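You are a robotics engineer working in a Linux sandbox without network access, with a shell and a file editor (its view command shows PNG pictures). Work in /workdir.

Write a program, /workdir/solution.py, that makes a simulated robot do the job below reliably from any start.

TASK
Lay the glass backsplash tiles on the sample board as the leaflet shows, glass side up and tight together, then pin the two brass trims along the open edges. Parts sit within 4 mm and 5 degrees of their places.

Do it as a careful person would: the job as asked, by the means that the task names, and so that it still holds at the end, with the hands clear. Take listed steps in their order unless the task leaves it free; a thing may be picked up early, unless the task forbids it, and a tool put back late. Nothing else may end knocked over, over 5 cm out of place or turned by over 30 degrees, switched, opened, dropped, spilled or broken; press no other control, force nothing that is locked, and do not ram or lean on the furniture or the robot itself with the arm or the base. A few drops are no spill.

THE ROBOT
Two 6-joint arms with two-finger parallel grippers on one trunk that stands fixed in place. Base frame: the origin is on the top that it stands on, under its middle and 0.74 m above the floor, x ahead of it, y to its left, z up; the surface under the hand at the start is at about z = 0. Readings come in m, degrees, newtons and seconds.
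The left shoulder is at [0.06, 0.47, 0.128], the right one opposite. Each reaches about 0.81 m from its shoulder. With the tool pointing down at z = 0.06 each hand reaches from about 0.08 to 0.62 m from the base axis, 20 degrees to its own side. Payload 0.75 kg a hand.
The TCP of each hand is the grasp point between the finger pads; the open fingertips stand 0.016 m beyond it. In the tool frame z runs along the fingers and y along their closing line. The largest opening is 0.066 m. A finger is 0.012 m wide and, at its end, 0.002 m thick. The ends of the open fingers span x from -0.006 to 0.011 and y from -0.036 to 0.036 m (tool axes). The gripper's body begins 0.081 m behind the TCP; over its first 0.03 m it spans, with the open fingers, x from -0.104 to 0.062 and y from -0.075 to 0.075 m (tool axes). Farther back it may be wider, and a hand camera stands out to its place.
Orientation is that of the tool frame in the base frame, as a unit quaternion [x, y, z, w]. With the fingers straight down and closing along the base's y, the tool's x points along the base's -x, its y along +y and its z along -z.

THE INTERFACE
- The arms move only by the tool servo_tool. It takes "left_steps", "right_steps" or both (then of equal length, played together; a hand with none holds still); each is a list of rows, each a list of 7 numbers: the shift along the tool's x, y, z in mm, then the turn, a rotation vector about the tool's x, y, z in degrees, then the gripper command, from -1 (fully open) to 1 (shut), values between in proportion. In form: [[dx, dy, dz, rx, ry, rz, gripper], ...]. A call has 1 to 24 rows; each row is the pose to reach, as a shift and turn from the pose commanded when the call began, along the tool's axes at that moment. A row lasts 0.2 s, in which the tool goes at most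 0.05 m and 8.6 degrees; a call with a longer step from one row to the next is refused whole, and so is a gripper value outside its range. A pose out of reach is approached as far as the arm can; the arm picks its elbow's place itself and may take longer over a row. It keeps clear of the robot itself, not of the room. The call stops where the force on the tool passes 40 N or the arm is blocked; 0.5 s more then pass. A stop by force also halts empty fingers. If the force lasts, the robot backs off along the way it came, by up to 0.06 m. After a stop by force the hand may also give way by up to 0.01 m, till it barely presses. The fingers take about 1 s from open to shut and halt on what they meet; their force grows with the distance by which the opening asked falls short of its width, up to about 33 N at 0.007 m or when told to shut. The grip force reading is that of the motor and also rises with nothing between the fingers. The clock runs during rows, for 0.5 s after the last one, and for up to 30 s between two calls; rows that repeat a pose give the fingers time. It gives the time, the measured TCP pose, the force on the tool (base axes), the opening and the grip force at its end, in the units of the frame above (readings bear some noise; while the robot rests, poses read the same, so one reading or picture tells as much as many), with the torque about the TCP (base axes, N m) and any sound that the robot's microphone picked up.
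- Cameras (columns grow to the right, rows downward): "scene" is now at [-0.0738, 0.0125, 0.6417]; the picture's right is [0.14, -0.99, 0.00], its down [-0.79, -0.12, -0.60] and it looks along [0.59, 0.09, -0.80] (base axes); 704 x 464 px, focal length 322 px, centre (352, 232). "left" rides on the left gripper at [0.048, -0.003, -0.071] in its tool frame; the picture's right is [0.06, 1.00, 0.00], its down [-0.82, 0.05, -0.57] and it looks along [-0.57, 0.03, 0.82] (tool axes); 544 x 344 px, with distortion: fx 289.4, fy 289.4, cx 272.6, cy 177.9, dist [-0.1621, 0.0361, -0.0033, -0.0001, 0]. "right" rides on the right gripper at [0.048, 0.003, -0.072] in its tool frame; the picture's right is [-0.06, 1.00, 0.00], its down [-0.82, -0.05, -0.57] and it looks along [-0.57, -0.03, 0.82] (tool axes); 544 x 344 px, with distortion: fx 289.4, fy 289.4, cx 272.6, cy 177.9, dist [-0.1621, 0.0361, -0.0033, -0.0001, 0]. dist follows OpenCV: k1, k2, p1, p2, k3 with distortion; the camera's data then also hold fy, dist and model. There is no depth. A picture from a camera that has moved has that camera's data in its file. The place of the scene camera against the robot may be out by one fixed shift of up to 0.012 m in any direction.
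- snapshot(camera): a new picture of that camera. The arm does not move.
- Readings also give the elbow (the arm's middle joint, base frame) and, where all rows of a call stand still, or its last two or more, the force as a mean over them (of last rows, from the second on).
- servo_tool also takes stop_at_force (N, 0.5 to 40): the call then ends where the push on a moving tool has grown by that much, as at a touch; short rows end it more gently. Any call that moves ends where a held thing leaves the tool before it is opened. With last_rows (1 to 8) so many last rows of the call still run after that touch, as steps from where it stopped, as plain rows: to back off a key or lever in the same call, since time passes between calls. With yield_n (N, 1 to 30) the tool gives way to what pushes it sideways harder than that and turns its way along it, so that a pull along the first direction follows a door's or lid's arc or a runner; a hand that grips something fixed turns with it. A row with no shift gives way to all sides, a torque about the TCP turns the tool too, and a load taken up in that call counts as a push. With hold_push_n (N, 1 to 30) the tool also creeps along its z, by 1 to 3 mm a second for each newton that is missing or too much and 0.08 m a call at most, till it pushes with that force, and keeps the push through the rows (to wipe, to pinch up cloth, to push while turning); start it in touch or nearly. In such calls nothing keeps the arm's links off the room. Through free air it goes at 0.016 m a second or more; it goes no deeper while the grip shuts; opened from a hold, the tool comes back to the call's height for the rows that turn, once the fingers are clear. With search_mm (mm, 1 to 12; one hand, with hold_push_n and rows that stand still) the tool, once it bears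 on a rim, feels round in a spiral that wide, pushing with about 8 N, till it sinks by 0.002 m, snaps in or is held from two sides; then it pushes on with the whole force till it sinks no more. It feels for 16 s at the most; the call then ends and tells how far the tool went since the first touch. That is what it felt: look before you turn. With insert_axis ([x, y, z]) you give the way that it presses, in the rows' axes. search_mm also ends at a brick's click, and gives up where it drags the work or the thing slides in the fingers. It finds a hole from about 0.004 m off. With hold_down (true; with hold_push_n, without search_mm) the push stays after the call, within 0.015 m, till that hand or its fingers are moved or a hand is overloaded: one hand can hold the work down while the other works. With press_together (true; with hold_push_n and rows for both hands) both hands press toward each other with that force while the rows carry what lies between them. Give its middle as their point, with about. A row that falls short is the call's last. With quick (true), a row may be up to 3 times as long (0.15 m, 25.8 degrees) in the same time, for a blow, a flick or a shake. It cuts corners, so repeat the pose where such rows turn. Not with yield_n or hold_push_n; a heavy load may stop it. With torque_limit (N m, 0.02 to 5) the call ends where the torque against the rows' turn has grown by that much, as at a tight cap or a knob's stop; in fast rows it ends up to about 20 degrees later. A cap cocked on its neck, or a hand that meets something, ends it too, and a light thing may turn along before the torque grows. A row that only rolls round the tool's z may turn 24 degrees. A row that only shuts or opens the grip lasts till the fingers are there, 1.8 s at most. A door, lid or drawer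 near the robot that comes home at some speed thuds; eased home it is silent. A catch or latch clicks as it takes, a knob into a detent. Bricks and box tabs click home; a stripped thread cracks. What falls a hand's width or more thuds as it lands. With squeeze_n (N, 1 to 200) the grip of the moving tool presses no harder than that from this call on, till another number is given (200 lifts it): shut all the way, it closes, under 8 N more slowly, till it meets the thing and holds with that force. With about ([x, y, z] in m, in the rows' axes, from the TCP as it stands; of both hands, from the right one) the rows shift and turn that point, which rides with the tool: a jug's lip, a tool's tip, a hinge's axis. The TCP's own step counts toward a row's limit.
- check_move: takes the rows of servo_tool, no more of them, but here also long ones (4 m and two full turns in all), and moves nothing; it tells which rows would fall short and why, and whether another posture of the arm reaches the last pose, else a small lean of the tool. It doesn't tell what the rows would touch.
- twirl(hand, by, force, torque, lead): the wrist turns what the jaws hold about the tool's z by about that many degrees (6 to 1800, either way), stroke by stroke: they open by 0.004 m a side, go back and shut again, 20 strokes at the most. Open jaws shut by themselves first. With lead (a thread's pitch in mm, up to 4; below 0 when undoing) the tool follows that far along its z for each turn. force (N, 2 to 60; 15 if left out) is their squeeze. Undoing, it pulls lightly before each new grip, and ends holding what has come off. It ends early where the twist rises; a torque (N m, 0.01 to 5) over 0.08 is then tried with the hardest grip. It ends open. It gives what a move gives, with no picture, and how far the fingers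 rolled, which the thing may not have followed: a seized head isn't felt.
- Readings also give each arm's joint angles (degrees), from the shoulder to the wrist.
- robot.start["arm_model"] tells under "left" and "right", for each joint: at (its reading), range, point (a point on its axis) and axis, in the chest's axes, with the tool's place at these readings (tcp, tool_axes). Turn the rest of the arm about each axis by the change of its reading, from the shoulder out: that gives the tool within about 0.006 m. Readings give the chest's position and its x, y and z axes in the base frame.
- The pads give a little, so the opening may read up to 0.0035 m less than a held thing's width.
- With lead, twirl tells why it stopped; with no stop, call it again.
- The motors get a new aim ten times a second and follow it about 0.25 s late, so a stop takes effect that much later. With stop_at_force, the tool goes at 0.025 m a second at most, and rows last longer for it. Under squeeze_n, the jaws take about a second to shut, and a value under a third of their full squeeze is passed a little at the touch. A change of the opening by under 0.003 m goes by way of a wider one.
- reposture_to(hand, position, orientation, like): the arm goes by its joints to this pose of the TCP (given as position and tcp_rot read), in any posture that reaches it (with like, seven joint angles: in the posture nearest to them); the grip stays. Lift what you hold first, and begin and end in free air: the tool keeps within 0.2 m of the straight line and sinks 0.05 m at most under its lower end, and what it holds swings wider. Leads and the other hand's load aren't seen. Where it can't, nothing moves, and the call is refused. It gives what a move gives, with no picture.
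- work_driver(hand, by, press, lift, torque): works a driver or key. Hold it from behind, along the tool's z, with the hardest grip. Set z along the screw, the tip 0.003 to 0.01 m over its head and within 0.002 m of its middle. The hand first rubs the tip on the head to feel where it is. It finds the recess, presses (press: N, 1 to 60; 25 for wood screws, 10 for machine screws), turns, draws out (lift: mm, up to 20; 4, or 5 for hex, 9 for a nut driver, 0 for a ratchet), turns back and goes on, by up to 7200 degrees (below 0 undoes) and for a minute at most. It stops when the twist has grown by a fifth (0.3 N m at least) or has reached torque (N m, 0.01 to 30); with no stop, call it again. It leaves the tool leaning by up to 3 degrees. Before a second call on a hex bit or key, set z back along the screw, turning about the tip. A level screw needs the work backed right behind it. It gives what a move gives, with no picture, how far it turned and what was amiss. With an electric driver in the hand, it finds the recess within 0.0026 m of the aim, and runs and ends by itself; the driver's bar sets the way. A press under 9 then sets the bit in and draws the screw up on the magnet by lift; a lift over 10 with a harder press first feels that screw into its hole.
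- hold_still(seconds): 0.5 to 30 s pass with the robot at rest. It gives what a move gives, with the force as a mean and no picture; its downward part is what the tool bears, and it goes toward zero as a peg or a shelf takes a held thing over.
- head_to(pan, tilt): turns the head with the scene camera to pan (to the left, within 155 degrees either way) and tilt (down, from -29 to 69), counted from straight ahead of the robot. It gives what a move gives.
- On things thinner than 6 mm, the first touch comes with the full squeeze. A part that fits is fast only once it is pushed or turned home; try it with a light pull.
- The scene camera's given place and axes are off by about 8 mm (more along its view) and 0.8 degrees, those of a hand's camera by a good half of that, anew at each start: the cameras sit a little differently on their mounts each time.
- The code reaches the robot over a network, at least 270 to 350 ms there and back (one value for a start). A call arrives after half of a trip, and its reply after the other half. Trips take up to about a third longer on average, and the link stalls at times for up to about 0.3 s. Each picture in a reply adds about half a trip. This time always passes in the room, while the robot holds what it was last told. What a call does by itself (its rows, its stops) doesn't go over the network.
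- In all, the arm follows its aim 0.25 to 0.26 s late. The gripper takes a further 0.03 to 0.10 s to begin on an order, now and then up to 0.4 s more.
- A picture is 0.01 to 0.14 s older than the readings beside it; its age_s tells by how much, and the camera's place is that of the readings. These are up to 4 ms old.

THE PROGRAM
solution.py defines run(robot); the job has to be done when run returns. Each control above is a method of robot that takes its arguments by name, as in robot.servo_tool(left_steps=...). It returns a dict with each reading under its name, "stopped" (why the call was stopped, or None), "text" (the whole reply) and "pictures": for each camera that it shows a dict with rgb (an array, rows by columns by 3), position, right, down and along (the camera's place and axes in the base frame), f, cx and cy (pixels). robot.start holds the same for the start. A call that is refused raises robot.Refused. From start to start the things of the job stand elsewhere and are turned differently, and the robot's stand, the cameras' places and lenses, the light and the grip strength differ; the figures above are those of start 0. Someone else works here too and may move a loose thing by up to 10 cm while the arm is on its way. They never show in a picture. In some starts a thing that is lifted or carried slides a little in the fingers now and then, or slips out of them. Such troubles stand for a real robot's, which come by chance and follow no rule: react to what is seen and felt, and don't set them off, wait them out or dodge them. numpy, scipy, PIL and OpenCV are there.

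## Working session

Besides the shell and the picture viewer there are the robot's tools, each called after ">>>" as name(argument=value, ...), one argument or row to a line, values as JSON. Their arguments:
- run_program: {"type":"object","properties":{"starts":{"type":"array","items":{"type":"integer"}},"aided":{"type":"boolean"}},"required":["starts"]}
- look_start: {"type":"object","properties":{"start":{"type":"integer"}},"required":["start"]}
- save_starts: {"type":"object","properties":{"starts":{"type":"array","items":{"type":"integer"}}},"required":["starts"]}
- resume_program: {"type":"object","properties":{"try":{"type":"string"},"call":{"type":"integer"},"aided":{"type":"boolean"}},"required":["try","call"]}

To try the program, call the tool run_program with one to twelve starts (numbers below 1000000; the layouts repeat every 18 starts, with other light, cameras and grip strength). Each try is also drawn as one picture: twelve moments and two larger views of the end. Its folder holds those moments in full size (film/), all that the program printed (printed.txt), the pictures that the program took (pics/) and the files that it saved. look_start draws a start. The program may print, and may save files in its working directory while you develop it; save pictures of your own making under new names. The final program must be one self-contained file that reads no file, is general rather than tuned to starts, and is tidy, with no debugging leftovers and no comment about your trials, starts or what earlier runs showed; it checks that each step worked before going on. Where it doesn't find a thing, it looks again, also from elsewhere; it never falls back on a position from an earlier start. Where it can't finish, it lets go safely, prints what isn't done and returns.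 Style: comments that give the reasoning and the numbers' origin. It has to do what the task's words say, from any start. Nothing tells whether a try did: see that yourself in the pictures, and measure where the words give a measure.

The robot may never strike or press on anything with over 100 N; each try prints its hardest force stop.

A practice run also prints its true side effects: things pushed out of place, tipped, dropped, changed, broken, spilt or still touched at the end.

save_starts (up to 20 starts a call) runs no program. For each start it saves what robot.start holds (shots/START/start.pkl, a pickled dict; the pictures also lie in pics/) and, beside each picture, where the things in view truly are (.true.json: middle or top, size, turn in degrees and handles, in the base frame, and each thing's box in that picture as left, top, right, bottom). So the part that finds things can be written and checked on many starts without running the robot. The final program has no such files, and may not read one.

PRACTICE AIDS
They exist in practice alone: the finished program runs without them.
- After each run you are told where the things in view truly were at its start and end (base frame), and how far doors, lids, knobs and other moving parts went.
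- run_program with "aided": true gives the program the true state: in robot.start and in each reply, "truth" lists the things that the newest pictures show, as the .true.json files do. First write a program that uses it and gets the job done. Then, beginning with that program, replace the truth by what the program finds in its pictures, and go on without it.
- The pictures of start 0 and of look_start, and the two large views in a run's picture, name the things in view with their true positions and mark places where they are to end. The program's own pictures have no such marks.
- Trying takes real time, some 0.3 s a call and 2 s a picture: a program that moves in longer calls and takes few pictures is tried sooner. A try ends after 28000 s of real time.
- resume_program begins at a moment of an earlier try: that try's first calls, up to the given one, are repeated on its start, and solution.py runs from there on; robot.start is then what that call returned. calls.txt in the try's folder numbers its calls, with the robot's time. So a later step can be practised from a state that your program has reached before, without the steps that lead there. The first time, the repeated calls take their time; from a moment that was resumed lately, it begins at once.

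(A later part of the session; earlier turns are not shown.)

View /workdir/v/b.png

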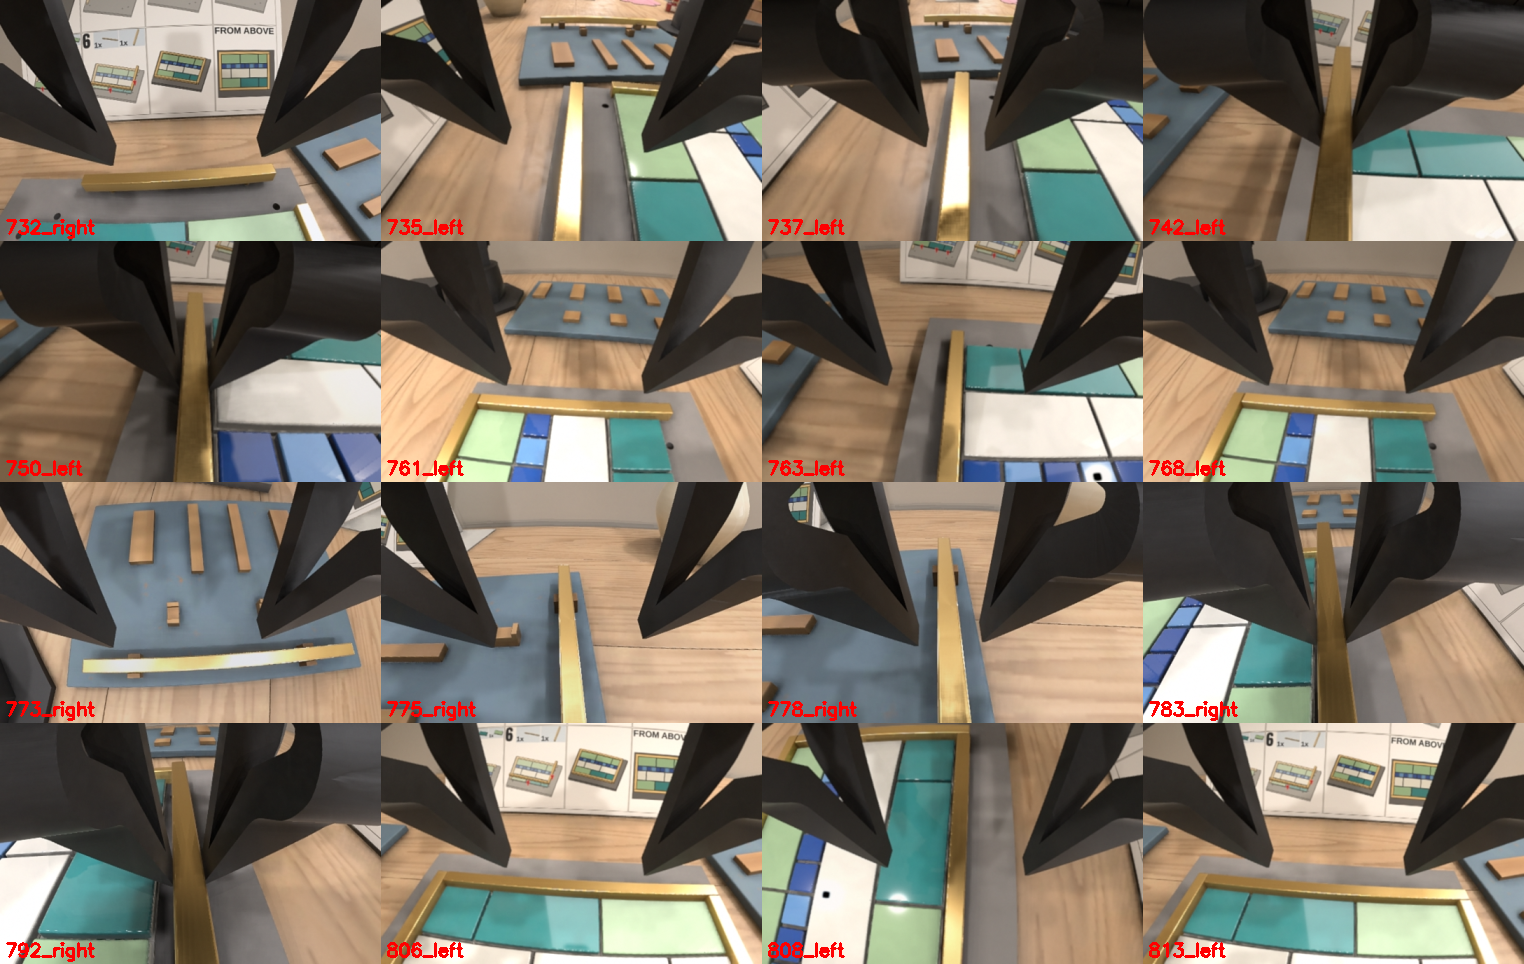

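View /workdir/v/a.png

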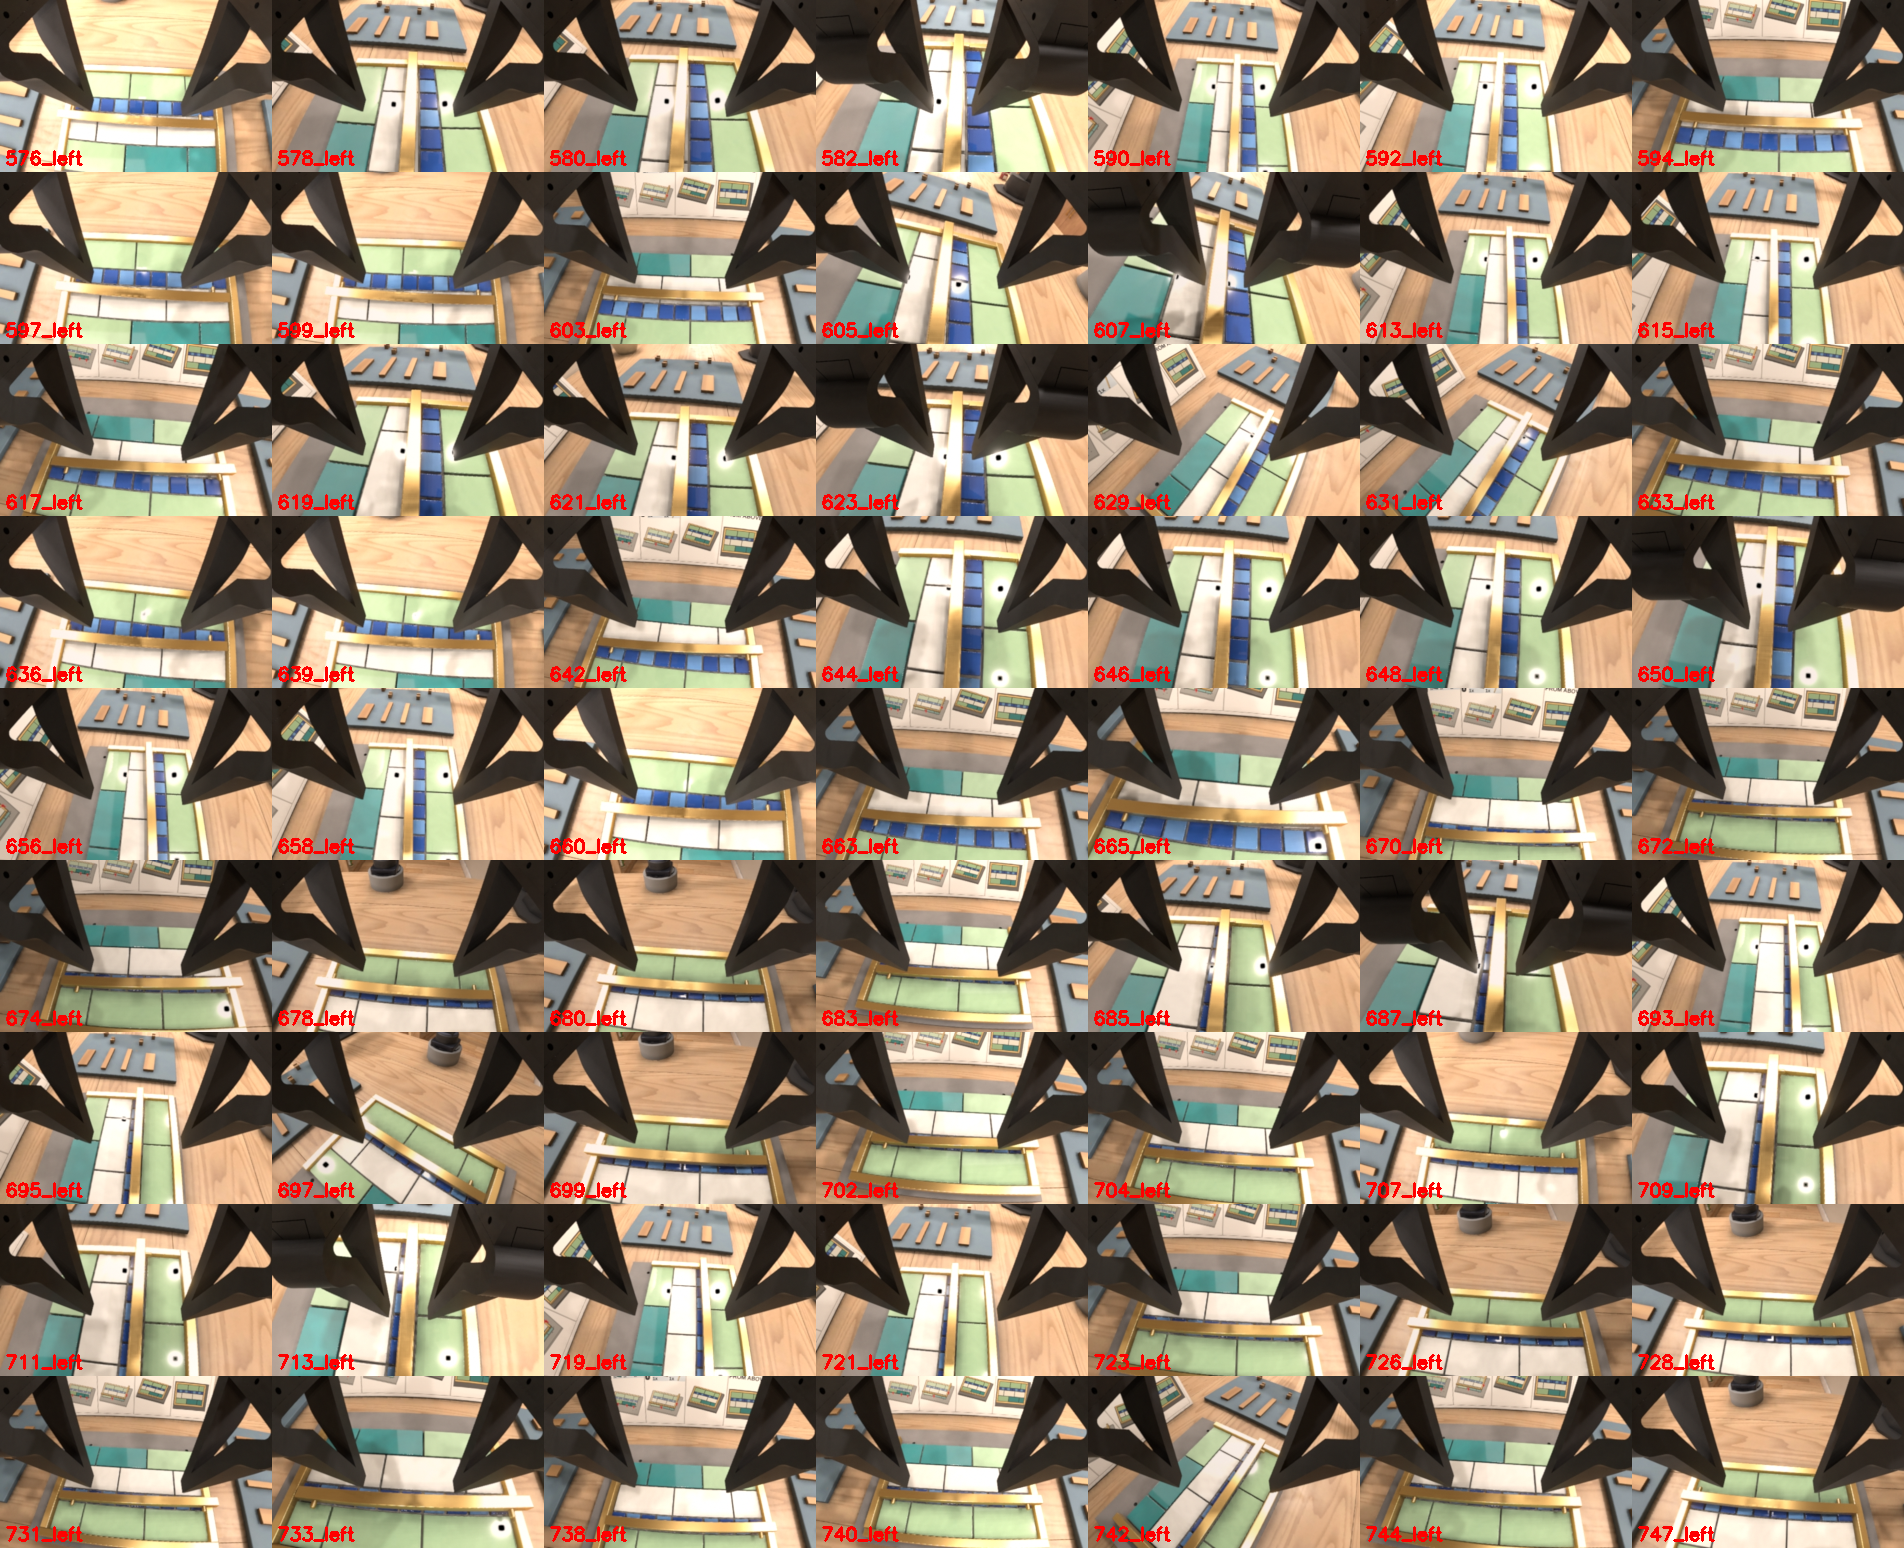

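```bash
cd /workdir; sed -n '580,590p;605,612p;756,762p' runs/039_start123/calls.txt | cut -c1-400; cat dev/rep.py; cat src/p6_bench.py
```

```text
580 1341.0 s servo_tool
581 1343.5 s servo_tool
582 1343.8 s snapshot
583 1348.5 s servo_tool
584 1348.9 s snapshot
585 1350.7 s servo_tool
586 1351.0 s snapshot
587 1352.9 s servo_tool
588 1353.2 s snapshot
589 1355.0 s servo_tool
590 1355.4 s snapshot
605 1384.3 s snapshot
606 1387.2 s servo_tool
607 1392.8 s servo_tool
608 1395.4 s servo_tool
609 1397.7 s servo_tool
610 1398.0 s snapshot
611 1400.8 s servo_tool
612 1401.2 s snapshot
# rep.py: rebuilds a Job's calibration from a tidy run's saved pictures
exec(open('/workdir/dev/t.py').read())
class R:
    def __init__(s,run):
        s.dir=glob.glob('/workdir/runs/*'+run)[-1];n=lambda f:int(os.path.basename(f).split('_')[0])
        s.files={n(f):f for f in sorted(glob.glob(s.dir+'/pics/*.png'),key=n) if 'scene' not in f and n(f)>0};s.ids=sorted(s.files)
        s.arms={}
        for side in SIDES:
            a=Arm.__new__(Arm);a.side=side;a.offsets=np.zeros(6);a.mount=given_mount(side);a.cast=None;a.gap=FULL_GAP;a.load=None;a.robot=s;a.time=0;s.arms[side]=a
        cache=s.dir+'/cal.pkl' if os.access(s.dir,os.W_OK) else '/workdir/v/cal_%s.pkl'%run
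        if os.path.exists(cache):
            d,s.board=pickle.load(open(cache,'rb'))
            for k in d: s.arms[k].__dict__.update(d[k])
            return
        for i in s.ids[:2]: s.i=i;print('mount',find_mount(s.arm(i)))
        cal=Calibration();near=None;greys={k:[] for k in SIDES}
        for i in s.ids[2:16]:
            a=s.arm(i);p=s.pic(i);f=find_board(p,board_shape(),near=near)
            if f and cal.learn(a,f):
                near=cal.board();greys[a.side].append(p.hues_at(apply(f.pose,outline_points(.24,.17))))
                for each,o in zip(s.arms.values(),cal.state[:12].reshape(2,6)): each.offsets=o.copy()
        for k in SIDES: s.arms[k].cast=np.median(np.concatenate(greys[k]),0);print(k,len(greys[k]),s.arms[k].offsets/DEG)
        s.board=near;pickle.dump(({k:dict(offsets=a.offsets,mount=a.mount,cast=a.cast) for k,a in s.arms.items()},near),open(cache,'wb'))
    def arm(s,i): return s.arms['left' if 'left' in os.path.basename(s.files[i]) else 'right']
    def snapshot(s,camera):
        f=s.files[s.i];d=json.load(open(f[:-3]+'json'));d['rgb']=cv2.imread(f)[...,::-1].copy();return {'pictures':{camera:d}}
    def pic(s,i,gap=FULL_GAP):
        s.i=i;a=s.arm(i);a.gap=gap;return a.picture()
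    def job(s,laid):
        j=Job.__new__(Job);j.room=Room();j.room.put_leaflet_behind(s.board);j.board=Thing(s.board,LEFT_OVER);j.laid=(sum(ROWS,[])+TRIMS)[:laid];j.loose=[];j.lost={};j.trays=[];j.arms=list(s.arms.values());j.parked=set()
        j.locate_board=lambda:None;return j
    def feed(s,j,ids):
        it=iter(ids);j.views=lambda *a,**k:[(None,None)]*len(ids);j.look=lambda *a:s.pic(next(it))
def desc(p): return '%s %s roll/pitch %s rank %s ex %s'%(p.kind.name,to_step(level(p.pose))*U,np.round([math.atan2(p.pose[2,1],p.pose[2,2])/DEG,math.asin(p.pose[2,0])/DEG]),np.round(p.rank,2),p.examined)
# ---------------------------------------------------------------------------
# Getting about the bench and looking at it
# ---------------------------------------------------------------------------

BOARD_SLACK, PART_SLACK = spread(4, 4, 3, 1, 1, 2), spread(8, 8, 4, 2, 2, 5)
# Views of the board from well spread postures show all six joint offsets:
# facing (from the line shoulder to board, degrees), lean (degrees), height.
CALIBRATION_VIEWS = [(0, -15, 0.2), (60, 0, 0.14), (110, -15, 0.13), (0, 25, 0.1), (-50, 0, 0.14), (-90, -15, 0.15)]
# Points that each hand looks at in a search, y counted to its own side; the trays' usual places first.
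SEARCH_POINTS = [[(0.3, 0.3), (0.44, 0.3), (0.44, 0.46), (0.3, 0.48), (0.2, 0.44)],
                 [(0.3, 0.58), (0.46, 0.6), (0.56, 0.46), (0.52, 0.24), (0.38, 0.16), (0.22, 0.2), (0.16, 0.06)],
                 [(0.2, 0.36), (0.37, 0.38), (0.37, 0.53), (0.5, 0.38), (0.5, 0.14), (0.3, 0.1), (0.16, 0.15)]]
VIEW_STRAIN = 3.5  # allows for a stretched arm, or for using up half of the room kept to the leaflet
# A part that slips mostly comes to lie within the first of these distances of the hand, and rolls to the second at most.
FALL_RANGE, ROLL_RANGE = 0.12, 0.17
STEPPED_RIM = 2.2 * MM  # a backing's plain edge blurs over 1.8 mm at most; glass and ledge together take 3 mm
PATIENCE = 4500  # s, three times what the job takes without troubles


class Bench:
    """The arms, and what is known of the things before them."""

    def __init__(self, robot):
        self.arms = [Arm(robot, side) for side in SIDES]
        self.room = Room()
        self.board, self.trays = None, []
        self.laid, self.loose, self.lost = [], [], {}
        self.parked = set()
        self.deadline = self.arms[0].time + PATIENCE

    # Moving

    def go(self, arm, goal, alone=True):
        """Travels to a pose over the parts, once the other arm is out of the way."""
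        for other in self.arms:
            if alone and other is not arm and other.side not in self.parked:
                self.park(other)
        self.parked.discard(arm.side)
        if arm.hand[2, 3] < LOWEST_HOVER - 10 * MM:
            arm.rise(LOWEST_HOVER)
        carried = np.zeros((0, 3))
        if arm.load:
            carried = apply(arm.load.hold, box_corners(part_box(arm.load.kind)))
        # With a load, a trouble is most likely a slip, which says nothing against the goal.
        with contextlib.nullcontext() if arm.load else self.room.wary(goal):
            arm.move(*self.room.route(arm, goal, carried))
        if arm.load and not arm.holding:
            raise Trouble(f"the {arm.load.kind.name} slipped out of the {arm.side} hand")

    def park(self, arm):
        self.go(arm, hand_pose(0.29, -0.47 * SIDES[arm.side], 0.15, 0), alone=False)
        self.parked.add(arm.side)

    def effort(self, arm, hand):
        """A cost for getting an arm to a pose, on the scale of Room.strain."""
        joints = arm.solve(hand)
        if joints is None:
            return math.inf
        return np.abs(joints - arm.joints).max() / (70 * DEG) + (arm.side in self.parked) * 1.5

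    # Looking

    def views(self, target, height, facings=np.arange(0, 360, 30) * DEG, leans=(-15, 0, 15, 28)):
        """Vantages on a point as (arm, hand): the handiest first, then from other sides."""
        options = []
        for arm, facing, lean in itertools.product(self.arms, facings, leans):
            hand = vantage(target, height, facing, lean * DEG)
            strain = self.room.strain(arm, hand)
            if strain < VIEW_STRAIN:
                options.append((strain + self.effort(arm, hand) + (lean / 30) ** 2 + 3 * bool(arm.load), facing, arm, hand))
        used = []
        for _, facing, arm, hand in sorted(options, key=lambda option: option[0]):
            if all(abs(wrap(facing - other)) > 50 * DEG for other in used):
                used.append(facing)
                yield arm, hand

    def look(self, arm, hand):
        if arm.time > self.deadline:
            raise OutOfTime("it is taking too long")
        if not arm.load:
            arm.opening = FULL_GAP
        self.go(arm, hand)
        return arm.picture()

    def covers(self, picture=None, arm=None):
        """The loose parts, and the one in the hand, as things that may hide others."""
        covers = [(part_box(part.kind), part.pose) for part in self.loose]
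        if arm and arm.load:
            covers.append((part_box(arm.load.kind), picture.hand @ arm.load.hold))
        return covers

    def obstacles(self, part):
        """What may be in the way of fingers that take a part, as (box, pose)."""
        boxes = RAILS + [slot_box(slot) for slot in self.laid]
        if box_distance(SLAB, (inverse(self.board.pose) @ part.pose)[:3, 3] * (1, 1, 0)) > 0:
            boxes.append(SLAB)
        # A tray stands in the way only of a part that reaches down to the table.
        on_table = apply(part.pose, box_corners(part_box(part.kind)))[:, 2].min() < 7 * MM
        return ([(box, self.board.pose) for box in boxes] + [(TRAY, pose) for pose in self.trays if on_table]
                + [(part_box(other.kind), other.pose) for other in self.loose if other is not part])

    def follow_board(self, arm, picture):
        return self.board.follow(picture, board_shape(self.laid), BOARD_SLACK, self.covers(picture, arm))

    def locate_board(self):
        """Finds the board anew, for it lies loose and may have been moved."""
        middle = np.array([0.33, 0.06, BOARD_TOP]) if self.board is None else self.board.pose[:3, 3]
        for aside in ((0, 0), (-0.09, 0), (0, -0.1), (0, 0.1)):
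            for arm, hand in itertools.islice(self.views(middle + (*aside, 0), 0.17), 3):
                picture = self.look(arm, hand)
                fit = find_board(picture, board_shape(self.laid), self.covers(picture, arm), self.board and self.board.pose)
                if fit:
                    if self.board is None or apply(fit.pose, box_corners(SLAB))[:, 0].max() > self.room.leaflet[0]:
                        self.room.put_leaflet_behind(fit.pose)
                    self.board = Thing(fit.pose, fit.covariance, picture.hand)
                    return
        raise Trouble("the sample board wasn't found")

    def calibrate(self):
        """Finds the cameras' mounts, the board, the joints' offsets, and the board's grey as each camera sees it."""
        for arm in self.arms:
            arm.opening = FULL_GAP
            self.park(arm)
            for facing in (40, -40, 90):
                if find_mount(arm):
                    break
                self.go(arm, hand_pose(*arm.hand[:3, 3], facing * DEG), alone=False)
        self.locate_board()
        calibration = Calibration()
        for arm in self.arms:
            greys = []
            for count, (facing, lean, height) in enumerate(CALIBRATION_VIEWS * 2):
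                if count >= len(CALIBRATION_VIEWS) and len(greys) >= 5:
                    break
                middle = self.board.pose[:3, 3]
                out = (middle - shoulder(arm.side)) * (1, 1, 0)
                facing = math.atan2(out[1], out[0]) - SIDES[arm.side] * facing * DEG
                # If the board's middle is out of reach, a nearer part of it will do.
                hands = (vantage(middle - back * out, height + 0.02 * (count >= len(CALIBRATION_VIEWS)), facing, lean * DEG)
                         for back in np.arange(0, 0.35, 0.02))
                hand = next((hand for hand in hands if self.room.strain(arm, hand) < VIEW_STRAIN), None)
                if hand is None:
                    continue
                picture = self.look(arm, hand)
                fit = find_board(picture, board_shape(), near=self.board.pose)
                if fit and calibration.learn(arm, fit):
                    greys.append(picture.hues_at(apply(fit.pose, outline_points(0.24, 0.17))))
                    self.board = Thing(calibration.board(), LEFT_OVER)
                    for each, offsets in zip(self.arms, calibration.state[:12].reshape(2, 6)):
                        each.offsets = offsets.copy()
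            if len(greys) < 3:
                raise Trouble(f"the {arm.side} hand saw too little of the board to work by")
            arm.cast = np.median(np.concatenate(greys), 0)

    def is_fixed(self, picture, kind, pose):
        """Whether what looks like a loose part is a rail, a laid part or a drawing on the leaflet."""
        boxes = RAILS + [slot_box(slot) for slot in self.laid]
        eye = apply(inverse(self.board.pose), picture.camera[:3, 3])
        ends = apply(inverse(self.board.pose) @ pose, [(sign * kind.size[0] / 2, 0, kind.size[2] / 2) for sign in (-1, 1)])
        # A part's height and tilt are unsure, so follow the lines of sight to where it would lie on the board.
        ends += (eye - ends) * (kind.size[2] - ends[:, 2:]) / (eye[2] - ends[:, 2:])
        x, y, _ = ends[1] - ends[0]
        square = kind in TRIM_KINDS or abs(math.sin(2 * math.atan2(y, x))) < 0.18
        margin = 8 * MM if kind in TRIM_KINDS else 2 * MM
        return (square and any(box.colour == kind.colour and box_distance(box, ends.mean(0)) < margin for box in boxes)
                or self.room.intrusion(pose[None, :3, 3]) > 0.03)

    def scan(self, picture, tilt=3):
        """Adds the parts in a picture to the loose ones. Of two sightings in one place, the better stays."""
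        self.room.find_left_wall(picture)
        voted = []
        for kind in dict.fromkeys(slot.kind for slot in self.open_slots()):
            for fit, seen in sighted_parts(picture, kind, 4 + sum(slot.kind.colour == kind.colour for slot in self.laid), tilt):
                if self.is_fixed(picture, kind, fit.pose):
                    continue
                part = Part(kind, fit.pose, fit.covariance, picture.hand, (seen.whole, fit.support * min(1, fit.seen / 250)))
                rivals = [other for other in self.loose if part.overlaps(other)]
                part.votes = next((other.votes for other in rivals if other.kind.size == kind.size), {})
                best = max(rivals + [part], key=lambda each: each.rank)
                self.loose = [other for other in self.loose if other not in rivals] + [best]
                if best.votes is part.votes:
                    best.vote({} if any(votes is best.votes for votes in voted) else seen.shades)
                    voted.append(best.votes)

    def is_open(self, slot):
        return not any(slot is done for done in self.laid)

    def open_slots(self):
        return [slot for slot in sum(ROWS, []) + TRIMS if self.is_open(slot)]

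    def stock(self, kind):
        return [part for part in self.loose if part.kind == kind and part.examined]

    def search(self, enough, rounds=SEARCH_POINTS):
        """Looks over the table till enough() holds."""
        for points, arm in itertools.product(rounds, self.arms):
            for x, y in points:
                if enough():
                    return
                target = np.array([x, -SIDES[arm.side] * y, 0.024])
                out = target - shoulder(arm.side)
                hands = (vantage(target, 0.18, math.atan2(out[1], out[0]), lean * DEG) for lean in (-15, -5, 5, 15))
                hand = next((hand for hand in hands if self.room.strain(arm, hand) < VIEW_STRAIN), None)
                if hand is not None:
                    self.scan(self.look(arm, hand))
        enough()

    def examine(self, glimpse):
        """Looks at a tile that was seen only in part. If no view shows its ends, it may adjoin its like."""
        self.loose.remove(glimpse)
        found = []
        for arm, hand in itertools.islice(self.views(glimpse.pose[:3, 3], 0.16, leans=(-15, 0, 15)), 3):
            self.scan(self.look(arm, hand), tilt=9 if glimpse.astray else 3)
            found = [part for part in self.loose if part.overlaps(glimpse) and part.kind in TILE_KINDS]
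            if any(part.examined for part in found):
                break
        for part in found:
            part.examined, part.astray = True, glimpse.astray

    def find(self, kind):
        """Searches till a part of a kind is in stock, if there is one."""
        def found():
            for _ in range(3):
                glimpses = [part for part in self.loose if not part.examined and part.kind.colour == kind.colour
                            and (part.astray or not self.stock(kind))]
                if glimpses:
                    self.examine(max(glimpses, key=lambda part: (part.astray, part.kind == kind, part.rank)))
            return self.stock(kind)

        self.search(found)
        if not self.stock(kind) and kind in self.lost:
            self.look_for(kind, self.lost[kind])
            found()

    def survey(self):
        self.search(lambda: False, SEARCH_POINTS[:1])

    def look_for(self, kind, place):
        """Searches around the place where a part went missing. It may have fallen, and moved others."""
        def reach(part):
            return math.dist(part.pose[:2, 3], place[:2])

        def is_new(part):
            return (part.kind == kind and reach(part) < ROLL_RANGE
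                    and all(other.kind != kind or distance(part.pose, other.pose) > 0.015 for other in known))

        known = [part for part in self.loose if part.kind != kind or reach(part) > 0.02]
        self.loose, self.lost[kind] = [part for part in self.loose if reach(part) > FALL_RANGE], place
        if math.dist(place[:2], self.board.pose[:2, 3]) < 0.35:
            self.locate_board()
        pictures = []
        # One view leaves a tile's tilt unsure. A trim will be examined anyway, so a glimpse of it is enough.
        for arm, hand in itertools.islice(self.views(np.r_[place[:2], 0.024], 0.16, leans=(-15, 0, 15)), 4):
            if kind in TILE_KINDS or not any(map(is_new, self.loose)):
                pictures.append(self.look(arm, hand))
                self.scan(pictures[-1], tilt=9)
        found = min(filter(is_new, self.loose), key=lambda part: (not part.rank[0], reach(part)), default=None)
        if kind in TILE_KINDS:
            found = self.find_tumbled(kind, place, pictures, known, found)
        if found:
            found.astray = True
        self.trays = find_trays(pictures, self.covers() + [(box, self.board.pose) for box in [SLAB] + RAILS])
        if found and kind.colour == "white" and abs(found.pose[2, 2]) > math.cos(35 * DEG):
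            self.check_side(found)

    def check_side(self, part):
        """White glass and a backing differ only by their rims, so look down past a tile's ends from close by."""
        # Leaning back by 7 degrees gives the line of sight the slope that rim_width needs.
        views = [view for end in tile_ends(part.kind, part.pose)
                 for view in self.views(end[:3, 3], above(end)[2, 3], [heading(end)], [math.asin(end[2, 0]) / DEG - 7])]
        lead = 0  # of the views that show the glass up
        for arm, hand in sorted(views, key=lambda view: self.effort(*view)):
            picture = self.look(arm, hand)
            if part.follow(picture, part_shape(part.kind), PART_SLACK) and (width := rim_width(picture, part.kind, part.pose)):
                lead += 1 if width > STEPPED_RIM else -1
            if abs(lead) == 2:
                break
        if lead * part.pose[2, 2] < 0:
            part.pose, part.covariance = part.pose @ turn(0, math.pi), spread(4, 2)

    def find_tumbled(self, kind, place, pictures, known, sighted):
        """The tile near a place, however it lies, that several pictures agree on best; else the one sighted face up, if any."""
        def plausible(pose):
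            return math.dist(pose[:2, 3], place[:2]) < ROLL_RANGE and not self.room.intrusion(pose[None, :3, 3])

        def alike(part, others):
            return [other for other in others if other.kind.colour in (kind.colour, "white") and other.overlaps(part)]

        parts = [part for picture in pictures for part in tumbled_tiles(picture, kind, plausible) if not alike(part, known)
                 and not any(self.is_fixed(picture, kind._replace(colour=colour), part.pose) for colour in (kind.colour, "white"))]
        score, best = max(((part.agreement(pictures), part) for part in [sighted] + parts if part), key=lambda pair: pair[0], default=(0, None))
        if not score:
            return sighted
        self.loose = [other for other in self.loose if other not in alike(best, self.loose)] + [best]
        best.examined = True
        return best
```

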